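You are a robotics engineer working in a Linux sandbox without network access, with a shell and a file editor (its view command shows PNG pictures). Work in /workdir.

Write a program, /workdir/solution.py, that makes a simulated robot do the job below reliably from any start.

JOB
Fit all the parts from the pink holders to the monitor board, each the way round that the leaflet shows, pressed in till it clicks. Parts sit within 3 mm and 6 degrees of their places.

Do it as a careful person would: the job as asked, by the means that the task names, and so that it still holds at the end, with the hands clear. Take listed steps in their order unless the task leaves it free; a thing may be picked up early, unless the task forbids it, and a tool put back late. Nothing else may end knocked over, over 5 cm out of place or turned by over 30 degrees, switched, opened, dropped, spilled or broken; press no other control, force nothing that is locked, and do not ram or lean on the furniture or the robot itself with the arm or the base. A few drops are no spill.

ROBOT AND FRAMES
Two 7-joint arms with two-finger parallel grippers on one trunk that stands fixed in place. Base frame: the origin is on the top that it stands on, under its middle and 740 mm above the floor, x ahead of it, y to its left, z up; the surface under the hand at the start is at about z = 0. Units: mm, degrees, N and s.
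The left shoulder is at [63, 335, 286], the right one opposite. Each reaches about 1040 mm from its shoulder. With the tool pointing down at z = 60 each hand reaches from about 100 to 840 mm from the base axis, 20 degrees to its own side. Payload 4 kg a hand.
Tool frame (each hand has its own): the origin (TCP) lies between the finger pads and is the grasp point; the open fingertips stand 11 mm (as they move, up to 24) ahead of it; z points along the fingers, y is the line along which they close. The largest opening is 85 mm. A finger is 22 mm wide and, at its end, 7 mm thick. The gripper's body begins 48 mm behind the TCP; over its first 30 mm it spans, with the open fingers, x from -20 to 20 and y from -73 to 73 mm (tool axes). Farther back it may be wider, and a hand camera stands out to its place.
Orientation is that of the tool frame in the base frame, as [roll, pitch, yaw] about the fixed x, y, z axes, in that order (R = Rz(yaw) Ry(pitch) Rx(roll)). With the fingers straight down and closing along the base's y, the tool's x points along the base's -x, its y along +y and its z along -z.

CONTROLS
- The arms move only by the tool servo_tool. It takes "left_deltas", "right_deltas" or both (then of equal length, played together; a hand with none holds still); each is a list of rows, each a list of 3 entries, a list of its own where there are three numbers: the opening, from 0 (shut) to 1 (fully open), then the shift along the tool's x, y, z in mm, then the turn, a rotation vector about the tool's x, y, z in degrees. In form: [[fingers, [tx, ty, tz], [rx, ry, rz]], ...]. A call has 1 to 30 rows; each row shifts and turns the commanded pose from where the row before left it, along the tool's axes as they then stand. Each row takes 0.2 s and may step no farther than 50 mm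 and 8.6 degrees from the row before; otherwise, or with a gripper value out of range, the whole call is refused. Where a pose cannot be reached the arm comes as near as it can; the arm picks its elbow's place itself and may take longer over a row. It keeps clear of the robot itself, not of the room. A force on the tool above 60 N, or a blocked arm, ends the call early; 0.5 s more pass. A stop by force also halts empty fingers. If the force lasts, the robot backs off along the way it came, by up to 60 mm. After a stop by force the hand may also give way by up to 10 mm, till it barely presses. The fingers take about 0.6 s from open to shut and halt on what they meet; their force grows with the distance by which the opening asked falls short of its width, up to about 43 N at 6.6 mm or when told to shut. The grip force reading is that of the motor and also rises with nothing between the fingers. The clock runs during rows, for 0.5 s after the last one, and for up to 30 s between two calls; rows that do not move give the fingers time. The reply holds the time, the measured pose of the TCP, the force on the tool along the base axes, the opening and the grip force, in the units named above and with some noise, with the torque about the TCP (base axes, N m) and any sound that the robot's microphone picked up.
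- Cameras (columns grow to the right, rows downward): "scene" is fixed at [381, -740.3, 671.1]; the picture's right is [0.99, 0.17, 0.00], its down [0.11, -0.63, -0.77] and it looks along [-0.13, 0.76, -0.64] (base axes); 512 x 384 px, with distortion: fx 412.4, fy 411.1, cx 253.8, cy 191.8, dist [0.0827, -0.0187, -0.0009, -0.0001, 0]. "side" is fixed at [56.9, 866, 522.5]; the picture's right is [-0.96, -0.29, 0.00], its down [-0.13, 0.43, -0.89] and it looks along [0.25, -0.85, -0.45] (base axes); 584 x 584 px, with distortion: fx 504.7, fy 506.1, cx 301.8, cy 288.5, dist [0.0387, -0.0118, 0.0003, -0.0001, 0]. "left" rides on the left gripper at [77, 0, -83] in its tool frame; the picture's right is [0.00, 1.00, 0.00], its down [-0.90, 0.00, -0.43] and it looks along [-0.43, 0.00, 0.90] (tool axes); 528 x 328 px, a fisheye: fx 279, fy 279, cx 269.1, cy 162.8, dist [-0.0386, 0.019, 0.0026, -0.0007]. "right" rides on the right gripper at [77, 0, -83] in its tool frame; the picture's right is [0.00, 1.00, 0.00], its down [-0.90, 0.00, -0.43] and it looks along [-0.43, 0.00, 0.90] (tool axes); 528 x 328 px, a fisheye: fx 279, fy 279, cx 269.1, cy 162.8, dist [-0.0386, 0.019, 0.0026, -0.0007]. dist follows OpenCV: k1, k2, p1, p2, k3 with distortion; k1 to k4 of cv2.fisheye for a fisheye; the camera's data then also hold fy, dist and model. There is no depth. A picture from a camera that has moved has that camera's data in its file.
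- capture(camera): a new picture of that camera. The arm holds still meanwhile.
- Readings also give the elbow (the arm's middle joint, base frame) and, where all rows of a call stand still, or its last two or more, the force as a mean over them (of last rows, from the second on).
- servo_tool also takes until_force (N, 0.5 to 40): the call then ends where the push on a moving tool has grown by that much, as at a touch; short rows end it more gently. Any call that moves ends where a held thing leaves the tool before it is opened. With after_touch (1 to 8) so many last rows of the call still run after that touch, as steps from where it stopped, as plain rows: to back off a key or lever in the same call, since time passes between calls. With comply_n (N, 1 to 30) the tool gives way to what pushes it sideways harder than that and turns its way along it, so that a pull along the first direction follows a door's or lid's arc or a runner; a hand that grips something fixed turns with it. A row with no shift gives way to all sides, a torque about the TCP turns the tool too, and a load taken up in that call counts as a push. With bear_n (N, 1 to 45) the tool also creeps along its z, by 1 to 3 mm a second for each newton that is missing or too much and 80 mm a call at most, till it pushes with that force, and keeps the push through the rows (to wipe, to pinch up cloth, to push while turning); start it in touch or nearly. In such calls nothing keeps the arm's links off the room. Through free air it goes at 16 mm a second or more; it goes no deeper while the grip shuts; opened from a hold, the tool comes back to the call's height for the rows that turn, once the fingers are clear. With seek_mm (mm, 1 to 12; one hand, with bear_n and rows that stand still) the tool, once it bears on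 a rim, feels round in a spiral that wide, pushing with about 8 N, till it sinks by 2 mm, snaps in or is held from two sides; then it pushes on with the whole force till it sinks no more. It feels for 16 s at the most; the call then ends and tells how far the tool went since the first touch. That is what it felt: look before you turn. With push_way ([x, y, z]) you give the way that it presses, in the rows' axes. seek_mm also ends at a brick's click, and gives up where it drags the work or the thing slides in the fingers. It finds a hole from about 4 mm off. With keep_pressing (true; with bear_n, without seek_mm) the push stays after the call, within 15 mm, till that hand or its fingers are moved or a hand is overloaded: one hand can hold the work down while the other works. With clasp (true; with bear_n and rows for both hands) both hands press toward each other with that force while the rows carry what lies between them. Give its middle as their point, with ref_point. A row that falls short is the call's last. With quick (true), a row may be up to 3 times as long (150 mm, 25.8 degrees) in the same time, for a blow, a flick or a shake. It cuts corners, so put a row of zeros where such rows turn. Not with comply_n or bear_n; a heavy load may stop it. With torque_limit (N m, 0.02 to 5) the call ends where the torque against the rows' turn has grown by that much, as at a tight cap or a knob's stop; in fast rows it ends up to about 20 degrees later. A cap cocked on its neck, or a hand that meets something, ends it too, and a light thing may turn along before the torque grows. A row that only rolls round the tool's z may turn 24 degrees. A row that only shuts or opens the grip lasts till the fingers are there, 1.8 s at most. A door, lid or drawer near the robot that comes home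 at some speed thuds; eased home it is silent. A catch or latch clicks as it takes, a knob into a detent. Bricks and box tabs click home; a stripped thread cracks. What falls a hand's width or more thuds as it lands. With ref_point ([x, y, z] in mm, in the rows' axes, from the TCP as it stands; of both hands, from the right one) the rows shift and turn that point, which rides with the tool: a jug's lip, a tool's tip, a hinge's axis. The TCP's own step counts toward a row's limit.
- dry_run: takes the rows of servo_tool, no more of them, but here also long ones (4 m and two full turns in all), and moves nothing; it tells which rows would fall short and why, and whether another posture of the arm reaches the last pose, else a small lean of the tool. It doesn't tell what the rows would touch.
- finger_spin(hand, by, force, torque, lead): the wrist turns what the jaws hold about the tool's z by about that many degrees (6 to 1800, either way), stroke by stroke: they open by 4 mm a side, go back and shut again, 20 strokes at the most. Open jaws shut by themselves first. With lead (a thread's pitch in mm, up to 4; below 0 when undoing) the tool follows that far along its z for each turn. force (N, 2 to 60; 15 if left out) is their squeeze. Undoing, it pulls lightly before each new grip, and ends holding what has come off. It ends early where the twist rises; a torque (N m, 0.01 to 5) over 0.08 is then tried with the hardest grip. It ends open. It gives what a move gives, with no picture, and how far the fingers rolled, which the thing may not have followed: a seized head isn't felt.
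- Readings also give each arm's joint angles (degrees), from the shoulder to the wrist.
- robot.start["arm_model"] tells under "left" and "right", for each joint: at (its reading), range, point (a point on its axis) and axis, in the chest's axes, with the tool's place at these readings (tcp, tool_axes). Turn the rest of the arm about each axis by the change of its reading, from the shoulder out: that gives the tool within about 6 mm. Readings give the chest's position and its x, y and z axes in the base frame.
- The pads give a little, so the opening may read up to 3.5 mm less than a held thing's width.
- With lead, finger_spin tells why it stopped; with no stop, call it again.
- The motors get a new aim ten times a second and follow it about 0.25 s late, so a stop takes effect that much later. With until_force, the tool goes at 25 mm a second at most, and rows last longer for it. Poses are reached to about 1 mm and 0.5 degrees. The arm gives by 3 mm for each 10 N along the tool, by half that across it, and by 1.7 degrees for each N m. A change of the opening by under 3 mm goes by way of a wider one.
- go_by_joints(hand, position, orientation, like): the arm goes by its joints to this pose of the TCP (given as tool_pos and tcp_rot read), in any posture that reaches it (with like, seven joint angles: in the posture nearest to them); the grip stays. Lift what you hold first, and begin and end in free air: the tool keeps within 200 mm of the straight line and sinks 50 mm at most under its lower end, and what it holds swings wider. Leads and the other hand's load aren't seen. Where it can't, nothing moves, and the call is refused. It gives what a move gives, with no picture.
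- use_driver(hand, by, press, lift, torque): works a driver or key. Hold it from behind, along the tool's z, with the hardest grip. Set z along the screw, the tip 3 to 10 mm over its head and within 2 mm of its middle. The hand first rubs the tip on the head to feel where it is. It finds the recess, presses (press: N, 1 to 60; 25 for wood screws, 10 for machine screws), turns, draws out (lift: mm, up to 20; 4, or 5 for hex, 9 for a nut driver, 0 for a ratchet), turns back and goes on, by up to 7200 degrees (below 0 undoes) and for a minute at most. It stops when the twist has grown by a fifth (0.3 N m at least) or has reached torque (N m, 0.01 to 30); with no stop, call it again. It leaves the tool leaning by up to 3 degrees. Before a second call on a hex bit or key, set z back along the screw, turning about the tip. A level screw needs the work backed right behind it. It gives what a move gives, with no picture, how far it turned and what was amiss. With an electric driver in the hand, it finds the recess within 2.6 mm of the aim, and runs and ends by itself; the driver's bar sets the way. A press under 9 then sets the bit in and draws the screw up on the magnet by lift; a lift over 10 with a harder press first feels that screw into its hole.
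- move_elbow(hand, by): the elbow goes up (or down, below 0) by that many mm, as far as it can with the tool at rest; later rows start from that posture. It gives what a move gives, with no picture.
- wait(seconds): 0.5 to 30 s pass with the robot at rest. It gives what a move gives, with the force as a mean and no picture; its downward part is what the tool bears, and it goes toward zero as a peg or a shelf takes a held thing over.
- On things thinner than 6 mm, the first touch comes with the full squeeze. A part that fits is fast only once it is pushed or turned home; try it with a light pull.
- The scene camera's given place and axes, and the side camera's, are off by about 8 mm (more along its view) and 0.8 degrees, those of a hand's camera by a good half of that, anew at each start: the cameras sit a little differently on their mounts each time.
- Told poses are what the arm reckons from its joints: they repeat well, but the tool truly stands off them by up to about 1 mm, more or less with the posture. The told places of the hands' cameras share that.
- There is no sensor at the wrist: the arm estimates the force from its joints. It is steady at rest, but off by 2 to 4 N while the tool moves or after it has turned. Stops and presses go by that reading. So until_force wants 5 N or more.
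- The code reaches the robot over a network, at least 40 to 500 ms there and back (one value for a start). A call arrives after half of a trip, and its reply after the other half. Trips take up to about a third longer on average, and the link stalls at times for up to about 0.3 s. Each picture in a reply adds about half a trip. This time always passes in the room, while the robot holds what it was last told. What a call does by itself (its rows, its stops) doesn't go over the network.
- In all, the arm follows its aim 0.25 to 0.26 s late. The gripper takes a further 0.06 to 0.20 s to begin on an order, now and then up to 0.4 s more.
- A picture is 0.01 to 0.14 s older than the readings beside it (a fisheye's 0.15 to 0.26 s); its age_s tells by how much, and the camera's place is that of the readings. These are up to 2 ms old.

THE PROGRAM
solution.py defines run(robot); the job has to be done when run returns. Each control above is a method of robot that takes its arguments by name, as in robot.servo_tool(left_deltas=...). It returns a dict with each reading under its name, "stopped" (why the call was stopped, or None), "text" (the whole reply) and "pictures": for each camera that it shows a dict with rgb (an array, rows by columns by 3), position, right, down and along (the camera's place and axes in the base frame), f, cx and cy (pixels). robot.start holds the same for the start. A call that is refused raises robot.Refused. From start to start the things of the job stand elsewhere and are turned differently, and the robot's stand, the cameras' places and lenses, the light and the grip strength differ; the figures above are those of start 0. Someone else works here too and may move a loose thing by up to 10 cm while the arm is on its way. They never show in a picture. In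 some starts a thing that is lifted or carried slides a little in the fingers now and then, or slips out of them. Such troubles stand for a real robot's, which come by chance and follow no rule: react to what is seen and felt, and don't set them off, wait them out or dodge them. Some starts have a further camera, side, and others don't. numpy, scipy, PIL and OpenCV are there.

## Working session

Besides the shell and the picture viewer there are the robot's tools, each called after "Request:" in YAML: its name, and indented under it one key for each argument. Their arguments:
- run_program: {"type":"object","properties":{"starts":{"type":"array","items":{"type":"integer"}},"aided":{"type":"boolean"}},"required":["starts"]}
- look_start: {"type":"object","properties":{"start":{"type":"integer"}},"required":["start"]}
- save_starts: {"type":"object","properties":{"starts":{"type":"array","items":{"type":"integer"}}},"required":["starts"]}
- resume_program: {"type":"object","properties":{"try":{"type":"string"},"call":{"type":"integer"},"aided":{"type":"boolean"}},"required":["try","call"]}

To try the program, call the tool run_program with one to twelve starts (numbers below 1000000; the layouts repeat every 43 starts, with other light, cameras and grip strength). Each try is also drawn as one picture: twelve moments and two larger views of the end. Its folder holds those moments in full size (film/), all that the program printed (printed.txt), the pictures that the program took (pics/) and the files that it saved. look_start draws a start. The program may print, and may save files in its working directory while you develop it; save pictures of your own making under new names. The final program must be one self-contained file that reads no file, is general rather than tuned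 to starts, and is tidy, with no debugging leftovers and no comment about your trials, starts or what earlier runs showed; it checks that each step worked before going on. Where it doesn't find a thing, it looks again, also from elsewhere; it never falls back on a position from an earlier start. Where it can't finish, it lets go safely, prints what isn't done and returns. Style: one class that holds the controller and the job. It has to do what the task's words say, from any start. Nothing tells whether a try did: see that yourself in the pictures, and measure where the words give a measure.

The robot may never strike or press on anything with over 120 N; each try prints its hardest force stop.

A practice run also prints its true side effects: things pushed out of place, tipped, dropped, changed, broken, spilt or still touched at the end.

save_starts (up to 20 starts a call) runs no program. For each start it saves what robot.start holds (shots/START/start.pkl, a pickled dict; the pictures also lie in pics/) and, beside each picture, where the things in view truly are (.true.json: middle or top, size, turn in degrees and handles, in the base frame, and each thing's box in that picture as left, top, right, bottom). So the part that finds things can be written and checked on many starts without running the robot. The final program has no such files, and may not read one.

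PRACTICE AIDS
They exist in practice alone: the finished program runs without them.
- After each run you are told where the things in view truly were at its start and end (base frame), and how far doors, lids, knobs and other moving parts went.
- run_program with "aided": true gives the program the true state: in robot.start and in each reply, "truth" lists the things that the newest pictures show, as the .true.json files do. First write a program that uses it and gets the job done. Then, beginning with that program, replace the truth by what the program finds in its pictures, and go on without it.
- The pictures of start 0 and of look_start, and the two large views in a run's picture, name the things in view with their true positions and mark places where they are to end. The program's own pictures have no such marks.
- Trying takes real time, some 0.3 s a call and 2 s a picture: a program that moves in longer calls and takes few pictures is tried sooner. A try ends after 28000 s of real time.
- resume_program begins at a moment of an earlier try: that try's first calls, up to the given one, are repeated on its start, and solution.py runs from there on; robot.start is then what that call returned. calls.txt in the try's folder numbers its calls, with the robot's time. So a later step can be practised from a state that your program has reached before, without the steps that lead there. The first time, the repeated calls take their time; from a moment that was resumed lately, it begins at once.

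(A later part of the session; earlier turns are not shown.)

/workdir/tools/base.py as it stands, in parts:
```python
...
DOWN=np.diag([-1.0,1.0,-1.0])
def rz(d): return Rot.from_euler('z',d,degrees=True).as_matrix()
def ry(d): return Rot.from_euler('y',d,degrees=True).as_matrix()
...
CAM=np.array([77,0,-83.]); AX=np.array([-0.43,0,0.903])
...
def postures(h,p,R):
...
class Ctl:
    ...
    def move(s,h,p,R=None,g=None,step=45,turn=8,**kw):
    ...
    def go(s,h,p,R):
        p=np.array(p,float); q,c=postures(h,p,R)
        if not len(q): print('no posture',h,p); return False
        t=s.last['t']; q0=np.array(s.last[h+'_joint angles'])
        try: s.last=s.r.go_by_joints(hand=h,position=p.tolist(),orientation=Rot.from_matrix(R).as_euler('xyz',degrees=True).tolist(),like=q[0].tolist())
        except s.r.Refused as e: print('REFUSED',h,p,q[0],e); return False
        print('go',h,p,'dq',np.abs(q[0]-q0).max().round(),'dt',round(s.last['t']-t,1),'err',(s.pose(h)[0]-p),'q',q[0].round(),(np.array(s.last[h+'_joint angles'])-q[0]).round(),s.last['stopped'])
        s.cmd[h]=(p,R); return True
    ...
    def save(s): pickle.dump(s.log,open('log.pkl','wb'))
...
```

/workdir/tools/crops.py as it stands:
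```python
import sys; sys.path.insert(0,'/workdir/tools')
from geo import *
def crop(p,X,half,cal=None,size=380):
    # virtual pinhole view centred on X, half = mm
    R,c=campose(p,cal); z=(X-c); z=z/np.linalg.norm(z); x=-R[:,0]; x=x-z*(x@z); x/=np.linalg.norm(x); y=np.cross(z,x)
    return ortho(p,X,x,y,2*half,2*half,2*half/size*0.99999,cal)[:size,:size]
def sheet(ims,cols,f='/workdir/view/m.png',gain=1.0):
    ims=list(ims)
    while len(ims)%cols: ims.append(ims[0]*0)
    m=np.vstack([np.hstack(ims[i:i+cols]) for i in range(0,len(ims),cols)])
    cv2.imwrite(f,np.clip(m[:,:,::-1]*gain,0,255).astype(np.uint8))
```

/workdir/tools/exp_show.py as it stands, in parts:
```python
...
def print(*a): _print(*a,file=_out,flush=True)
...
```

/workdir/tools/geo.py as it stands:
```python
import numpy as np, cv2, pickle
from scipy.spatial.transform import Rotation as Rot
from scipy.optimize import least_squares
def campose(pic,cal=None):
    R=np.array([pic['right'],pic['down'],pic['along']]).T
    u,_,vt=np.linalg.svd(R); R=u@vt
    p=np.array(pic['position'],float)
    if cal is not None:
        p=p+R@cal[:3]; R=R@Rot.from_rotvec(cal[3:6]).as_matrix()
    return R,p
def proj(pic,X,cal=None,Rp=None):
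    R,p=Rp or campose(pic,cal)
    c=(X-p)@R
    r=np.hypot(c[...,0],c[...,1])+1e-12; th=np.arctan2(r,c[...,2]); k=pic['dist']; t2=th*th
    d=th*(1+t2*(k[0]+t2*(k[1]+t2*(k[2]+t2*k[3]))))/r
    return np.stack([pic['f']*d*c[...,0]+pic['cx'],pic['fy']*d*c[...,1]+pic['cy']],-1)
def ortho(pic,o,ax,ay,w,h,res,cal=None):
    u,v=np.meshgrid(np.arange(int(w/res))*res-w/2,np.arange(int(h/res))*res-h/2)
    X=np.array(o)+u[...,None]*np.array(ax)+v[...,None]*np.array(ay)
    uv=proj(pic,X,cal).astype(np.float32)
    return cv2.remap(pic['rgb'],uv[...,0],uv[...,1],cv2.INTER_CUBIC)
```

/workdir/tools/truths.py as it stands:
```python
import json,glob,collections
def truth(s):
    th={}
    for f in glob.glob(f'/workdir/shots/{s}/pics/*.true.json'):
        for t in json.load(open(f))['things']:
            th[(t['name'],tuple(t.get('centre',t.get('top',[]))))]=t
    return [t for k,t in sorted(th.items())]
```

View /workdir/view/m.png

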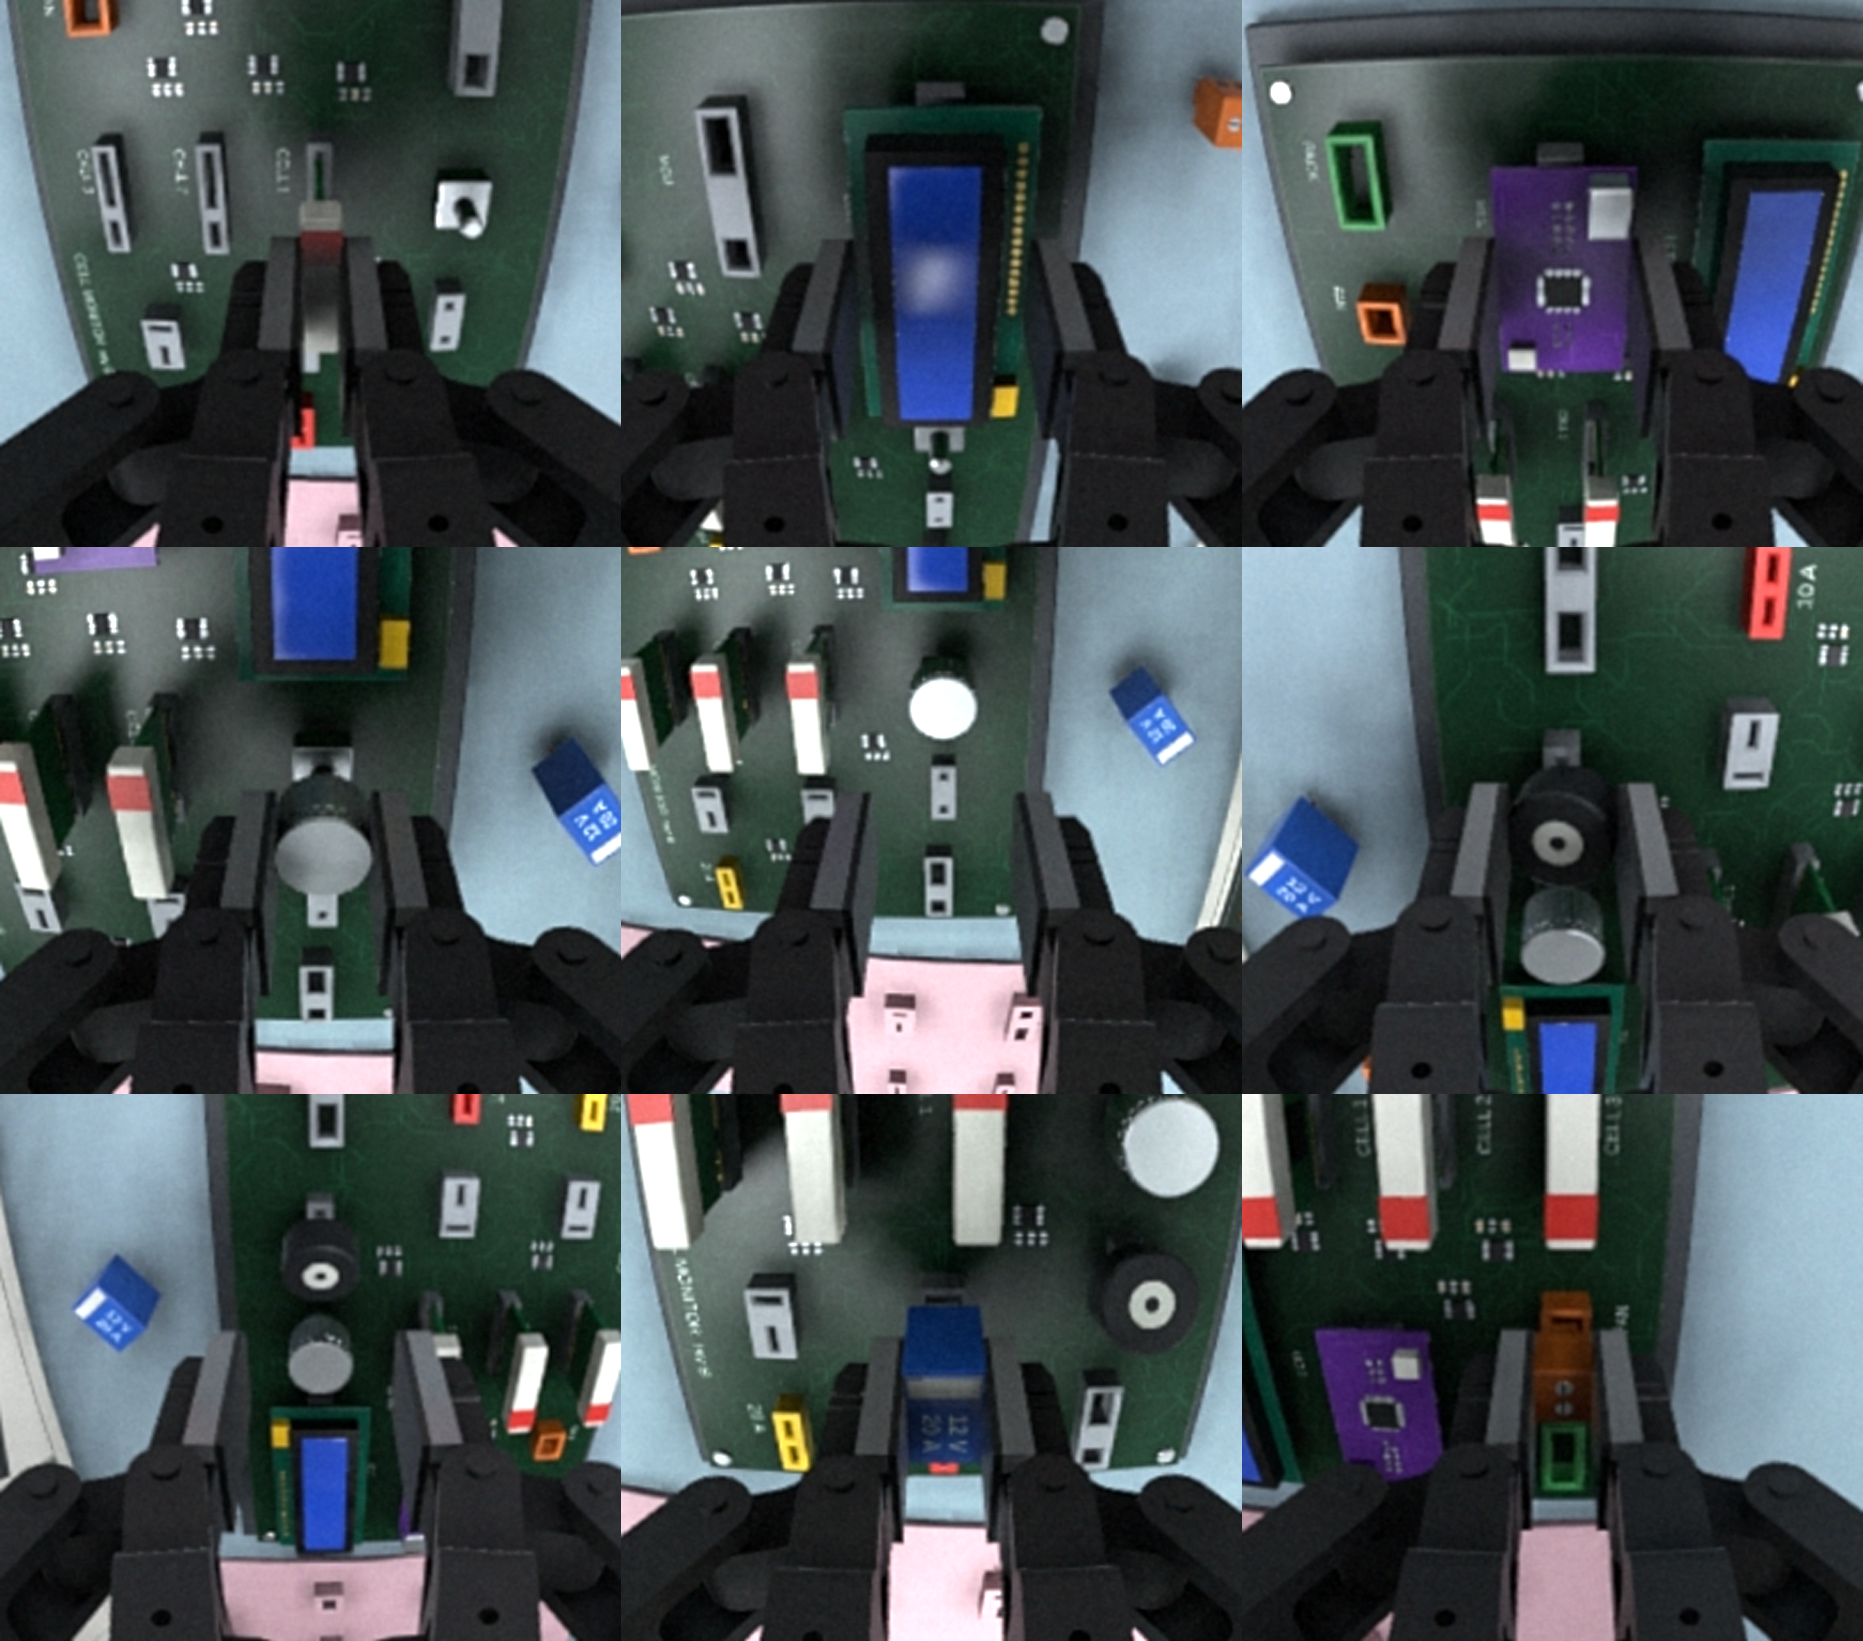

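```bash
cd /workdir && python3 - <<'E'
import sys; sys.path.insert(0,'/workdir/tools')
from truths import *
import numpy as np, cv2, pickle, glob
names=set()
for s in range(43):
    T=truth(s); names|={t['name'] for t in T}
    B=[t for t in T if t['name']=='monitor main board']
    if not B: print(s,'no board'); continue
    B=B[0]
    o=[(np.array(t['centre'])-B['centre'])[:2].tolist()+[t['yaw']] for t in T if 'leaflet' in t['name']]
    hs=[(np.array(t['centre'])-B['centre'])[:2].tolist()+[t['yaw'],t['size'][:2]] for t in T if 'holder' in t['name']]
    print(s,B['centre'][:2],B['yaw'],o,hs)
print(names)
ims=[cv2.imread(glob.glob(f'shots/{s}/pics/*scene.png')[0])[40:340,20:500] for s in range(16)]
cv2.imwrite('view/m.png',np.vstack([np.hstack(ims[i:i+4]) for i in range(0,16,4)]))
E
```

```text
0 no board
1 [305.0, 55.0] -90.0 [[259.0, 13.0, -89.0]] []
2 [305.0, 5.0] -90.0 [[257.0, 14.0, -91.0]] []
3 [355.0, 55.0] -90.0 [] []
4 no board
5 no board
6 no board
7 no board
8 [355.0, 55.0] -90.0 [[253.0, -2.0, -92.0]] []
9 [355.0, 55.0] -90.0 [[255.0, -16.0, -89.0]] []
10 [355.0, 55.0] -90.0 [] [[-12.0, 222.0, -91.0, [152.0, 256.0]]]
11 [305.0, 5.0] -90.0 [[260.0, 19.0, -90.0]] []
12 no board
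13 no board
14 [355.0, 55.0] -90.0 [[249.0, -49.0, -90.0]] []
15 [355.0, 55.0] -90.0 [[262.0, 0.0, -90.0]] []
16 [355.0, 55.0] -90.0 [] [[15.0, 238.0, -86.0, [152.0, 256.0]]]
17 [355.0, 55.0] -90.0 [[253.0, -3.0, -89.0]] []
18 [355.0, 55.0] -90.0 [] []
19 [355.0, 5.0] -90.0 [[262.0, 0.0, -90.0]] []
20 [305.0, 5.0] -90.0 [[262.0, 0.0, -90.0]] []
21 [305.0, 5.0] -90.0 [[253.0, 16.0, -89.0]] []
22 [355.0, 55.0] -90.0 [] [[0.0, -232.0, -90.0, [152.0, 256.0]]]
23 no board
24 [355.0, 55.0] -90.0 [[242.0, 44.0, -87.0]] []
25 [305.0, 5.0] -90.0 [[262.0, 0.0, -90.0]] []
26 [305.0, 5.0] -90.0 [[250.0, -84.0, -90.0]] []
27 no board
28 no board
29 [355.0, 5.0] -90.0 [[262.0, 0.0, -90.0]] []
30 [355.0, 55.0] -90.0 [] []
31 [305.0, 5.0] -90.0 [[259.0, 5.0, -90.0]] []
32 no board
33 no board
34 [305.0, 105.0] -90.0 [[256.0, -14.0, -90.0]] []
35 [305.0, 5.0] -90.0 [[247.0, 17.0, -90.0]] []
36 [355.0, 55.0] -90.0 [[262.0, 44.0, -90.0]] []
37 no board
38 [355.0, 55.0] -90.0 [[262.0, 0.0, -90.0]] []
39 no board
40 no board
41 [305.0, 5.0] -90.0 [[262.0, 0.0, -90.0]] []
42 [355.0, 55.0] -90.0 [[262.0, 0.0, -90.0]] []
{'orange terminal plug', 'yellow blade fuse', 'pink parts holder', 'blue relay', 'red clock module', 'door lever', 'cell sensing card', 'monitor main board', 'silver knob', 'round black buzzer', 'purple controller module', 'green terminal plug', 'red blade fuse', 'monitor board leaflet', 'display module'}
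```

View /workdir/view/m.png

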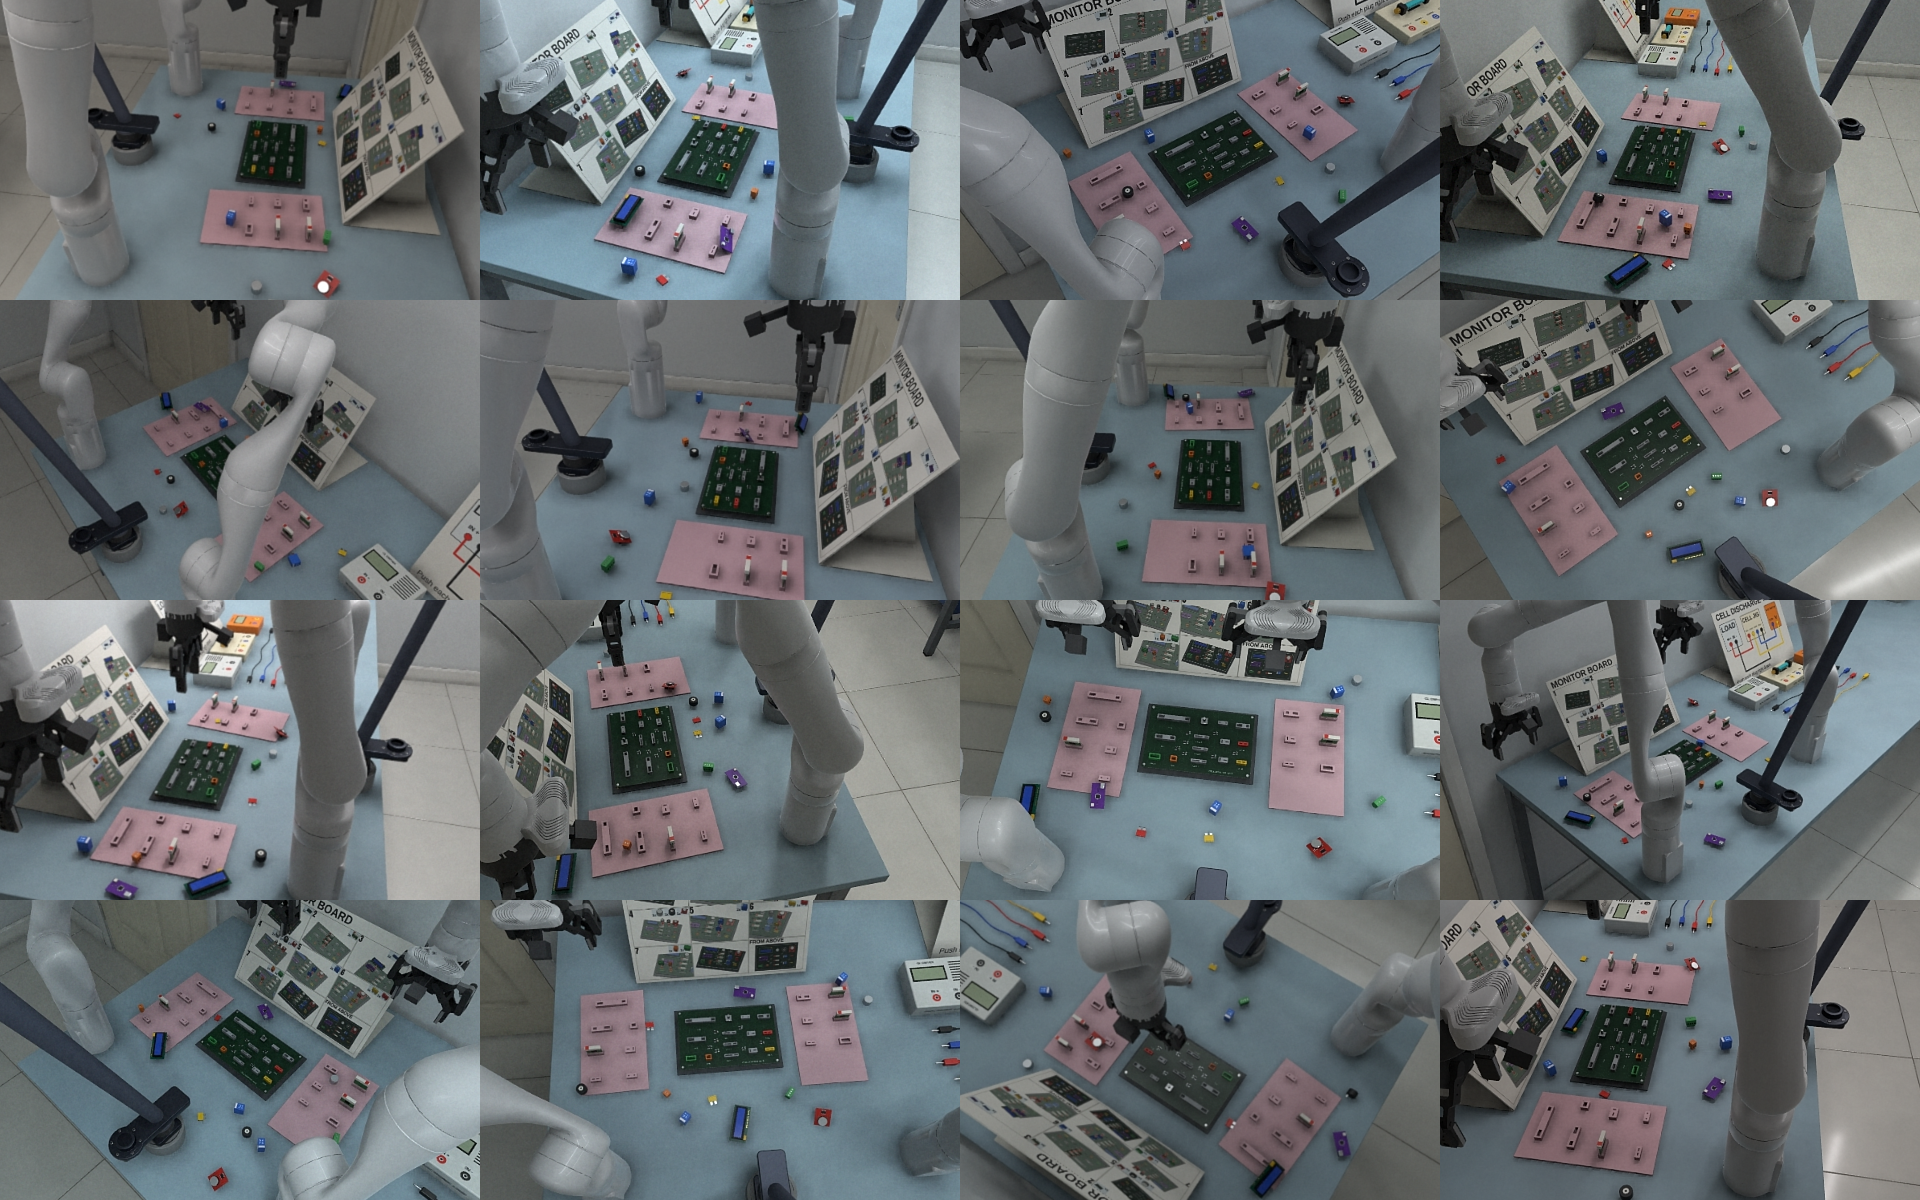

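```bash
cd /workdir && python3 - <<'E'
import sys; sys.path.insert(0,'/workdir/tools')
from crops import *
L=pickle.load(open('runs/006_start11/log.pkl','rb'))
print([(i,l[0]) for i,l in enumerate(L)][30:])
print(L[36][2].keys())
sheet([L[i][1]['rgb'] for i in range(34,46)],3,gain=1.6)
E
grep -n "" runs/006_start11/calls.txt | tail -45 | cut -c1-160
```

```text
[(30, 'holder'), (31, 'holder'), (32, 'holder'), (33, 'holder'), (34, 'gripper'), (35, 'gripper'), (36, 'gripper'), (37, 'gripper'), (38, 'gripper'), (39, 'gripper'), (40, 'gripper'), (41, 'gripper'), (42, 'gripper'), (43, 'gripper'), (44, 'gripper'), (45, 'gripper')]
dict_keys(['stopped', 'text', 'taken', 'truth'])
115:115 110.8 s capture
116:116 113.7 s servo_tool
117:117 114.5 s servo_tool
118:118 115.3 s servo_tool
119:119 123.0 s servo_tool
120:120 124.0 s wait
121:121 124.1 s capture
122:122 126.0 s servo_tool
123:123 127.1 s wait
124:124 127.2 s capture
125:125 129.6 s servo_tool
126:126 130.6 s servo_tool
127:127 131.7 s wait
128:128 131.7 s capture
129:129 133.6 s servo_tool
130:130 134.7 s wait
131:131 134.8 s capture
132:132 136.8 s servo_tool
133:133 137.8 s servo_tool
134:134 138.9 s wait
135:135 139.0 s capture
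136:136 140.8 s servo_tool
137:137 141.8 s wait
138:138 141.9 s capture
139:139 143.0 s servo_tool
140:140 144.0 s servo_tool
141:141 145.1 s wait
142:142 145.2 s capture
143:143 147.0 s servo_tool
144:144 148.1 s wait
145:145 148.2 s capture
146:146 149.4 s servo_tool
147:147 150.4 s servo_tool
148:148 151.5 s wait
149:149 151.6 s capture
150:150 153.4 s servo_tool
151:151 154.4 s wait
152:152 154.5 s capture
153:153 155.6 s servo_tool
154:154 156.6 s servo_tool
155:155 157.7 s wait
156:156 157.8 s capture
157:157 159.6 s servo_tool
158:158 160.7 s wait
159:159 160.8 s capture
```

View /workdir/view/m.png

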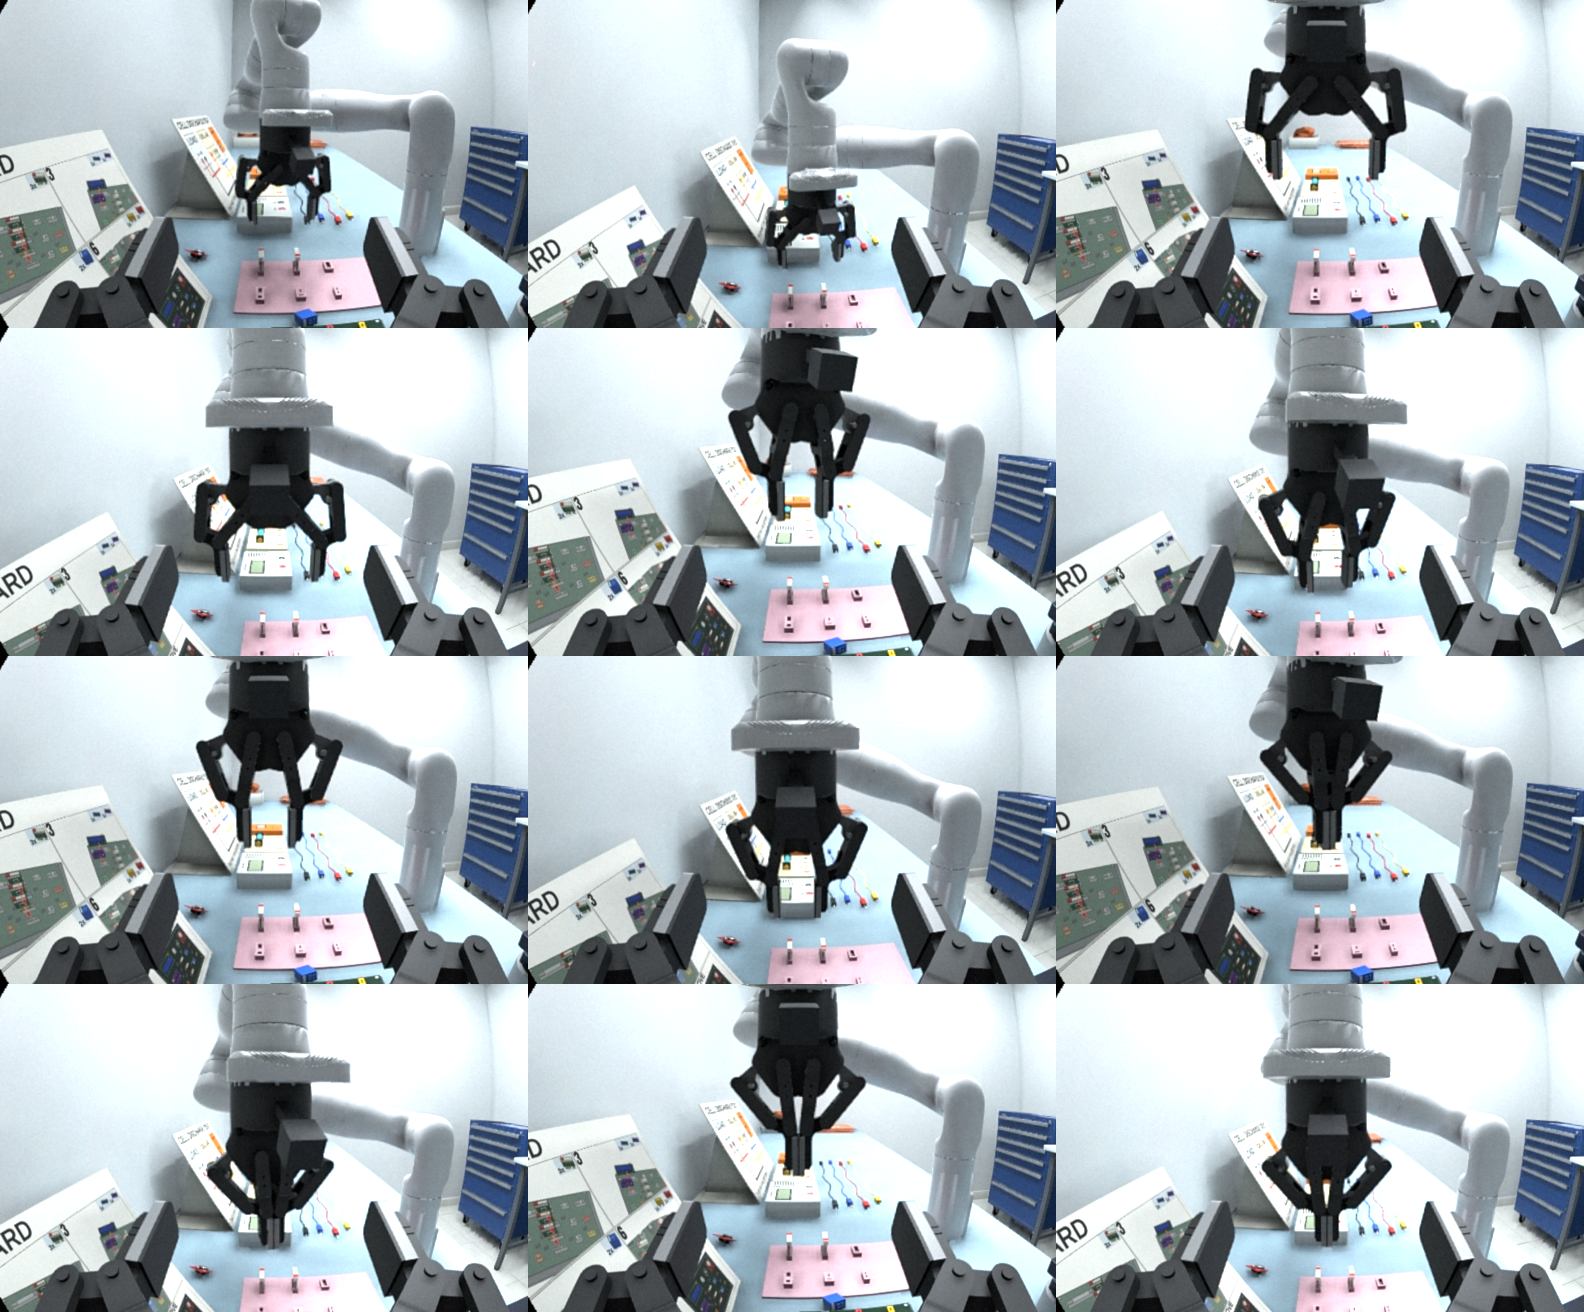

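```bash
cd /workdir && cat tools/base.py > solution.py && cat >> solution.py <<'E'
def run(robot):
    c=Ctl(robot); T={}
    def note(tr):
        for t in tr or []:
            if 'tilt' in t: T[(t['name'],tuple(np.round(np.array(t['centre'])/8)))]=t
    note(robot.start['truth'])
    def snap(h,name):
        c.snap(h,name); note(c.log[-1][2]['truth'])
    side={'left':1,'right':-1}
    park={h:([250,430*s,300],rz(-90*s)@DOWN) for h,s in side.items()}
    for h in park: c.go(h,*park[h])
    for h,s in side.items():
        for x,y,z,yaw in ((230,400,260,-90),(450,390,300,-90),(380,230,240,-90),(220,170,240,-90),(330,40,240,-90)):
            c.go(h,[x,y*s+30,z],rz(yaw*s)@DOWN); snap(h,'survey')
        B=np.array([t for t in T.values() if 'main board' in t['name']][0]['centre'])
        for yaw,pitch,d in ((-90,0,230),(-170,10,190),(-20,-20,200),(-90,-25,185)):
            R=rz(yaw*s)@ry(-pitch)@DOWN
            c.go(h,B-R@(CAM+AX*d),R); snap(h,'board')
        c.move(h,c.cmd[h][0]+[0,0,100]); c.go(h,*park[h])
    parts=[t for t in T.values() if not t['name'].startswith('monitor') and 'holder' not in t['name']]
    for h,s in side.items():
        for t in sorted(parts,key=lambda t:t['centre'][0]):
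            P=np.array(t['centre'])
            if (P[1]>30)!=(h=='left'): continue
            best=None
            for yaw in range(0,360,15):
                R=rz(yaw)@DOWN; x,y=R[:,0],R[:,1]
                ps=[np.r_[P[:2],0]+x*a+y*b+[0,0,175]-R@CAM for a,b in ((20,-105),(100,0),(20,105))]
                cost=sum(min(list(postures(h,p,R)[1])+[99]) for p in ps)+abs((yaw+90*s+180)%360-180)/90
                for p in ps:
                    for q in (p+x*90,p+y*70,p-y*70):
                        cost+=max(0,q[0]-B[0]-195)*(abs(q[1]-B[1])<310 or q[1]-B[1]<-450)+max(0,q[0]-690)+max(0,110-np.hypot(*q[:2]))+max(0,90-np.hypot(q[0]-60,abs(q[1])-332))
                if best is None or cost<best[0]: best=(cost,R,ps)
            print(t['name'],best[0])
            if best[0]>40: continue
            _,R,ps=best
            if not c.go(h,ps[0]+[0,0,110],R): continue
            for p in ps:
                c.move(h,p,R); snap(h,'close '+t['name']); c.log[-1][2]['target']=t
            c.move(h,ps[-1]+[0,0,110],R)
        c.go(h,*park[h])
    c.log.append(('all',None,list(T.values())))
    c.save()
E
```

```text
(no output)
```

Request:
run_program:
  starts: [5,22,26,29]
  aided: true

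```text
start 5: the program ran to its end; ended at 329 s after 183 calls; force stops 0; side effects: none; picture: runs/014_start5/film.png
truly, at the start (base frame, mm): cell sensing card middle [325.0, 327.0, 26.0], turned -90.0 degrees; cell sensing card middle [457.0, -207.0, 26.0], turned 90.0 degrees; cell sensing card middle [395.0, -207.0, 26.0], turned -90.0 degrees; purple controller module middle [349.0, 231.0, 13.0], turned -64.0 degrees; display module middle [488.0, 316.0, 13.0], turned 81.0 degrees; red clock module middle [143.0, -158.0, 8.0], turned -54.0 degrees; round black buzzer middle [230.0, 131.0, 11.0], turned -27.0 degrees; silver knob middle [234.0, 8.0, 9.0], turned -144.0 degrees; blue relay middle [190.0, 401.0, 17.0], turned 85.0 degrees; blue relay middle [172.0, -51.0, 17.0], turned -100.0 degrees; red blade fuse middle [338.0, 421.0, 2.0], turned -19.0 degrees; yellow blade fuse middle [263.0, -269.0, 2.0], turned -179.0 degrees; green terminal plug middle [147.0, -227.0, 12.0], turned -106.0 degrees; orange terminal plug middle [199.0, 173.0, 12.0], turned 42.0 degrees; monitor board leaflet middle [617.0, 55.0, 133.0], turned -90.0 degrees; pink parts holder middle [367.0, -167.0, 8.0], turned -90.0 degrees
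truly, at the end (base frame, mm): cell sensing card middle [325.0, 327.0, 26.0], turned -90.0 degrees; cell sensing card middle [457.0, -207.0, 26.0], turned 90.0 degrees; cell sensing card middle [395.0, -207.0, 26.0], turned -90.0 degrees; purple controller module middle [349.0, 231.0, 13.0], turned -64.0 degrees; display module middle [488.0, 316.0, 13.0], turned 81.0 degrees; red clock module middle [143.0, -158.0, 8.0], turned -54.0 degrees; round black buzzer middle [230.0, 131.0, 11.0], turned -27.0 degrees; silver knob middle [234.0, 8.0, 9.0], turned -144.0 degrees; blue relay middle [190.0, 401.0, 17.0], turned 85.0 degrees; blue relay middle [172.0, -51.0, 17.0], turned -100.0 degrees; red blade fuse middle [338.0, 421.0, 2.0], turned -19.0 degrees; yellow blade fuse middle [263.0, -269.0, 2.0], turned -179.0 degrees; green terminal plug middle [147.0, -227.0, 12.0], turned -106.0 degrees; orange terminal plug middle [199.0, 173.0, 12.0], turned 42.0 degrees; red banana plug middle [255.0, -436.0, 7.0], turned -90.0 degrees; yellow banana plug middle [215.0, -466.0, 7.0], turned -90.0 degrees

start 22: the program ran to its end; ended at 392 s after 205 calls; force stops 0; side effects: none; picture: runs/014_start22/film.png
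truly, at the start (base frame, mm): cell sensing card middle [336.0, 316.0, 26.0], turned -92.0 degrees; cell sensing card middle [445.0, -217.0, 26.0], turned 90.0 degrees; cell sensing card middle [383.0, -217.0, 26.0], turned -90.0 degrees; purple controller module middle [206.0, 402.0, 9.0], turned 82.0 degrees; display module middle [452.0, 402.0, 10.0], turned 180.0 degrees; red clock module middle [206.0, 39.0, 8.0], turned 26.0 degrees; round black buzzer middle [480.0, 256.0, 16.0], turned -68.0 degrees; silver knob middle [371.0, -93.0, 11.0], turned 169.0 degrees; blue relay middle [332.0, 435.0, 17.0], turned -165.0 degrees; blue relay middle [622.0, -190.0, 17.0], turned -55.0 degrees; red blade fuse middle [157.0, 338.0, 2.0], turned -6.0 degrees; yellow blade fuse middle [467.0, -288.0, 2.0], turned -61.0 degrees; green terminal plug middle [311.0, -83.0, 6.0], turned -176.0 degrees; orange terminal plug middle [473.0, 121.0, 12.0], turned -156.0 degrees; monitor main board middle [355.0, 55.0, 19.0], turned -90.0 degrees; pink parts holder middle [355.0, -177.0, 8.0], turned -90.0 degrees
truly, at the end (base frame, mm): cell sensing card middle [336.0, 316.0, 26.0], turned -92.0 degrees; cell sensing card middle [445.0, -217.0, 26.0], turned 90.0 degrees; cell sensing card middle [383.0, -217.0, 26.0], turned -90.0 degrees; purple controller module middle [206.0, 402.0, 9.0], turned 82.0 degrees; display module middle [452.0, 402.0, 10.0], turned 180.0 degrees; red clock module middle [206.0, 39.0, 8.0], turned 26.0 degrees; round black buzzer middle [480.0, 256.0, 16.0], turned -68.0 degrees; silver knob middle [371.0, -93.0, 11.0], turned 169.0 degrees; blue relay middle [332.0, 435.0, 17.0], turned -165.0 degrees; blue relay middle [622.0, -190.0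, 17.0], turned -55.0 degrees; red blade fuse middle [157.0, 338.0, 2.0], turned -6.0 degrees; yellow blade fuse middle [467.0, -288.0, 2.0], turned -61.0 degrees; green terminal plug middle [311.0, -83.0, 6.0], turned -176.0 degrees; orange terminal plug middle [473.0, 121.0, 12.0], turned -156.0 degrees; red banana plug middle [255.0, -436.0, 7.0], turned -90.0 degrees; yellow banana plug middle [215.0, -466.0, 7.0], turned -90.0 degrees

start 26: the program ran to its end; ended at 328 s after 161 calls; force stops 0; side effects: none; picture: runs/014_start26/film.png
truly, at the start (base frame, mm): cell sensing card middle [268.0, 266.0, 26.0], turned -90.0 degrees; cell sensing card middle [395.0, -267.0, 26.0], turned 90.0 degrees; cell sensing card middle [333.0, -267.0, 26.0], turned -90.0 degrees; purple controller module middle [217.0, 369.0, 9.0], turned -145.0 degrees; display module middle [145.0, 56.0, 10.0], turned -22.0 degrees; red clock module middle [132.0, -156.0, 8.0], turned -160.0 degrees; round black buzzer middle [369.0, 139.0, 13.0], turned -166.0 degrees; silver knob middle [251.0, -180.0, 14.0], turned 11.0 degrees; blue relay middle [322.0, 367.0, 17.0], turned -15.0 degrees; blue relay middle [322.0, -375.0, 17.0], turned -6.0 degrees; red blade fuse middle [579.0, 217.0, 2.0], turned 82.0 degrees; yellow blade fuse middle [78.0, -229.0, 2.0], turned -24.0 degrees; green terminal plug middle [130.0, -22.0, 12.0], turned 7.0 degrees; orange terminal plug middle [426.0, 4.0, 12.0], turned -31.0 degrees; monitor board leaflet middle [555.0, -79.0, 133.0], turned -90.0 degrees; monitor main board middle [305.0, 5.0, 19.0], turned -90.0 degrees
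truly, at the end (base frame, mm): cell sensing card middle [268.0, 266.0, 26.0], turned -90.0 degrees; cell sensing card middle [395.0, -267.0, 26.0], turned 90.0 degrees; cell sensing card middle [333.0, -267.0, 26.0], turned -90.0 degrees; purple controller module middle [217.0, 369.0, 9.0], turned -145.0 degrees; display module middle [145.0, 56.0, 10.0], turned -22.0 degrees; red clock module middle [132.0, -156.0, 8.0], turned -160.0 degrees; round black buzzer middle [369.0, 139.0, 13.0], turned -166.0 degrees; silver knob middle [251.0, -180.0, 14.0], turned 11.0 degrees; blue relay middle [322.0, 367.0, 17.0], turned -15.0 degrees; blue relay middle [322.0, -375.0, 17.0], turned -6.0 degrees; red blade fuse middle [579.0, 217.0, 2.0], turned 82.0 degrees; yellow blade fuse middle [78.0, -229.0, 2.0], turned -24.0 degrees; green terminal plug middle [130.0, -22.0, 12.0], turned 7.0 degrees; orange terminal plug middle [426.0, 4.0, 12.0], turned -31.0 degrees; red banana plug middle [205.0, -486.0, 7.0], turned -90.0 degrees; black banana plug middle [285.0, -496.0, 7.0], turned -90.0 degrees

start 29: the program ran to its end; ended at 420 s after 205 calls; force stops 2, the hardest at 85 N; side effects: none; picture: runs/014_start29/film.png
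truly, at the start (base frame, mm): cell sensing card middle [340.0, 267.0, 26.0], turned -89.0 degrees; cell sensing card middle [439.0, -264.0, 26.0], turned 94.0 degrees; cell sensing card middle [377.0, -268.0, 26.0], turned -86.0 degrees; purple controller module middle [169.0, 242.0, 9.0], turned -152.0 degrees; display module middle [369.0, 364.0, 10.0], turned -19.0 degrees; red clock module middle [310.0, -385.0, 8.0], turned 91.0 degrees; round black buzzer middle [313.0, 219.0, 16.0], turned -172.0 degrees; silver knob middle [199.0, -65.0, 9.0], turned -126.0 degrees; blue relay middle [480.0, 327.0, 8.0], turned 27.0 degrees; blue relay middle [254.0, -177.0, 22.0], turned -112.0 degrees; red blade fuse middle [93.0, 221.0, 2.0], turned 103.0 degrees; yellow blade fuse middle [408.0, -203.0, 7.0], turned 11.0 degrees; green terminal plug middle [403.0, -155.0, 11.0], turned -132.0 degrees; orange terminal plug middle [481.0, 55.0, 12.0], turned -22.0 degrees; monitor main board middle [355.0, 5.0, 19.0], turned -90.0 degrees; monitor board leaflet middle [617.0, 5.0, 133.0], turned -90.0 degrees
truly, at the end (base frame, mm): cell sensing card middle [340.0, 267.0, 26.0], turned -89.0 degrees; cell sensing card middle [429.0, -272.0, 26.0], turned 94.0 degrees; cell sensing card middle [367.0, -275.0, 26.0], turned -87.0 degrees; purple controller module middle [169.0, 242.0, 9.0], turned -152.0 degrees; display module middle [369.0, 364.0, 10.0], turned -19.0 degrees; red clock module middle [310.0, -385.0, 8.0], turned 91.0 degrees; round black buzzer middle [313.0, 219.0, 16.0], turned -172.0 degrees; silver knob middle [199.0, -65.0, 9.0], turned -126.0 degrees; blue relay middle [480.0, 327.0, 8.0], turned 27.0 degrees; blue relay middle [245.0,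 -184.0, 22.0], turned -112.0 degrees; red blade fuse middle [93.0, 221.0, 2.0], turned 103.0 degrees; yellow blade fuse middle [399.0, -210.0, 7.0], turned 10.0 degrees; green terminal plug middle [394.0, -162.0, 11.0], turned -133.0 degrees; orange terminal plug middle [445.0, -126.0, 6.0], turned 176.0 degrees; red banana plug middle [255.0, -487.0, 7.0], turned -90.0 degrees; blue banana plug middle [295.0, -510.0, 7.0], turned -90.0 degrees
```

```bash
cd /workdir; ls runs | tail -4; grep -h -c . runs/01[4-7]*/out.txt; grep -h 'REFUSED\|STOP\|no posture' runs/01[4-7]*/out.txt | cut -c1-250
```

```text
014_start22
014_start26
014_start29
014_start5
55
50
57
53
STOP stopped in row 3 (left hand): the force on the tool passed its limit at 85 N (the readings are from after the stop); the commanded pose is now the measured one
STOP stopped in row 3 (left hand): the force on the tool passed its limit at 72 N (the readings are from after the stop); the commanded pose is now the measured one
```

```bash
cd /workdir; grep -B4 -A3 STOP runs/014_start29/out.txt | cut -c1-220; python3 - <<'E'
import pickle,numpy as np
L=pickle.load(open('/workdir/runs/014_start29/log.pkl','rb'))
for i,(n,p,l) in enumerate(L[:-1]):
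    if 17<i<45: print(i,n,l['t'],l['left_tool_pos'],l['left_tcp_rot'],[t['centre'] for t in l['truth'] if 'orange' in t['name'] or 'green' in t['name']])
E
```

```text
blue relay 0.324718603139012
go left [393.33 244.77 202.  ] dq 40.0 dt 2.5 err [ 0.07  0.13 -0.6 ] q [  15.   12.    0.  114.    0.   54. -120.] [ 1. -0.  2.  0. -0. -0.  1.] None
orange terminal plug 1.333778810318384
go left [538. -50. 202.] dq 249.0 dt 13.4 err [-0.2  0.3  0.1] q [ 39.  46.   0.  56.   0.  78. 141.] [-1. -0. -2.  0.  1. -0. -1.] None
STOP stopped in row 3 (left hand): the force on the tool passed its limit at 85 N (the readings are from after the stop); the commanded pose is now the measured one
STOP stopped in row 3 (left hand): the force on the tool passed its limit at 72 N (the readings are from after the stop); the commanded pose is now the measured one
go left [250. 430. 300.] dq 226.0 dt 12.2 err [ 0.4 -0.2  0. ] q [-11. -12.  13. 118.   3.  74. -68.] [ 0. -0.  1.  0.  0. -0.  1.] None
silver knob 5.655458757205225
go right [ 300.86 -127.43  202.  ] dq 219.0 dt 11.8 err [0.14 0.13 0.2 ] q [ -7.  15. -57. 118.  15.  55. 152.] [ 1.  2.  1. -1.  2.  0. -1.] None
18 close round black buzzer 156.5 [309.5, 99.5, 92.0] [179.9, 0.1, 150.1] [[403.0, -155.0, 11.0], [481.0, 55.0, 12.0]]
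19 close round black buzzer 159.6 [292.8, 230.6, 92.0] [179.8, 0.1, 150.1] [[403.0, -155.0, 11.0], [481.0, 55.0, 12.0]]
20 close round black buzzer 162.6 [414.5, 281.8, 91.9] [-180.0, 0.0, 150.0] [[403.0, -155.0, 11.0], [481.0, 55.0, 12.0]]
21 close cell sensing card 170.3 [367.4, 150.7, 92.2] [-180.0, -0.2, 164.7] [[403.0, -155.0, 11.0], [481.0, 55.0, 12.0]]
22 close cell sensing card 173.3 [317.3, 272.5, 91.6] [180.0, -0.1, 165.1] [[403.0, -155.0, 11.0], [481.0, 55.0, 12.0]]
23 close cell sensing card 176.3 [422.2, 353.8, 91.9] [179.9, -0.2, 165.1] [[403.0, -155.0, 11.0], [481.0, 55.0, 12.0]]
24 close display module 197.8 [366.5, 244.6, 92.1] [-179.9, -0.1, 149.8] [[403.0, -155.0, 11.0], [481.0, 55.0, 12.0]]
25 close display module 200.8 [348.6, 375.5, 91.6] [-180.0, -0.1, 149.8] [[403.0, -155.0, 11.0], [481.0, 55.0, 12.0]]
26 close display module 203.9 [470.6, 426.4, 91.5] [-180.0, -0.1, 149.9] [[403.0, -155.0, 11.0], [481.0, 55.0, 12.0]]
27 close blue relay 211.2 [393.1, 245.0, 92.1] [179.9, 0.0, 105.2] [[403.0, -155.0, 11.0], [481.0, 55.0, 12.0]]
28 close blue relay 214.2 [474.1, 349.7, 91.9] [-180.0, 0.0, 105.0] [[403.0, -155.0, 11.0], [481.0, 55.0, 12.0]]
29 close blue relay 217.2 [595.9, 298.7, 92.0] [-180.0, 0.0, 105.1] [[403.0, -155.0, 11.0], [481.0, 55.0, 12.0]]
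30 close orange terminal plug 234.9 [557.5, -50.6, 191.8] [-177.3, 0.4, -179.0] [[394.0, -162.0, 11.0], [439.0, -68.0, 12.0]]
31 close orange terminal plug 237.5 [534.0, -10.5, 196.0] [-174.9, 1.2, -178.4] [[394.0, -162.0, 11.0], [439.0, -69.0, 13.0]]
32 close orange terminal plug 241.0 [541.0, 160.3, 95.4] [179.4, 1.0, 179.6] [[394.0, -162.0, 11.0], [445.0, -126.0, 6.0]]
33 close silver knob 269.7 [250.4, 429.9, 299.9] [179.9, 0.0, 89.8] [[394.0, -162.0, 11.0], [445.0, -126.0, 6.0]]
34 close silver knob 272.8 [250.4, 429.9, 299.9] [179.9, 0.0, 89.8] [[394.0, -162.0, 11.0], [445.0, -126.0, 6.0]]
35 close silver knob 275.9 [250.5, 429.8, 299.9] [179.9, 0.0, 89.8] [[394.0, -162.0, 11.0], [445.0, -126.0, 6.0]]
36 close blue banana plug 294.7 [250.4, 429.9, 299.9] [179.9, 0.0, 89.8] [[394.0, -162.0, 11.0], [445.0, -126.0, 6.0]]
37 close blue banana plug 297.7 [250.4, 429.9, 299.9] [179.9, 0.0, 89.8] [[394.0, -162.0, 11.0], [445.0, -126.0, 6.0]]
38 close blue banana plug 300.8 [250.5, 429.8, 299.9] [179.9, 0.0, 89.8] [[394.0, -162.0, 11.0], [445.0, -126.0, 6.0]]
39 close red clock module 307.4 [250.4, 429.9, 300.0] [179.9, 0.0, 89.8] [[394.0, -162.0, 11.0], [445.0, -126.0, 6.0]]
40 close red clock module 310.4 [250.4, 429.9, 299.9] [179.9, 0.0, 89.8] [[394.0, -162.0, 11.0], [445.0, -126.0, 6.0]]
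41 close red clock module 313.5 [250.5, 429.9, 299.9] [179.9, 0.0, 89.8] [[394.0, -162.0, 11.0], [445.0, -126.0, 6.0]]
42 close cell sensing card 322.4 [250.5, 429.9, 299.9] [179.9, 0.0, 89.8] [[394.0, -162.0, 11.0], [445.0, -126.0, 6.0]]
43 close cell sensing card 325.5 [250.4, 429.9, 299.9] [179.9, 0.0, 89.8] [[394.0, -162.0, 11.0], [445.0, -126.0, 6.0]]
44 close cell sensing card 328.5 [250.4, 429.9, 299.9] [179.9, 0.0, 89.8] [[394.0, -162.0, 11.0], [445.0, -126.0, 6.0]]
```

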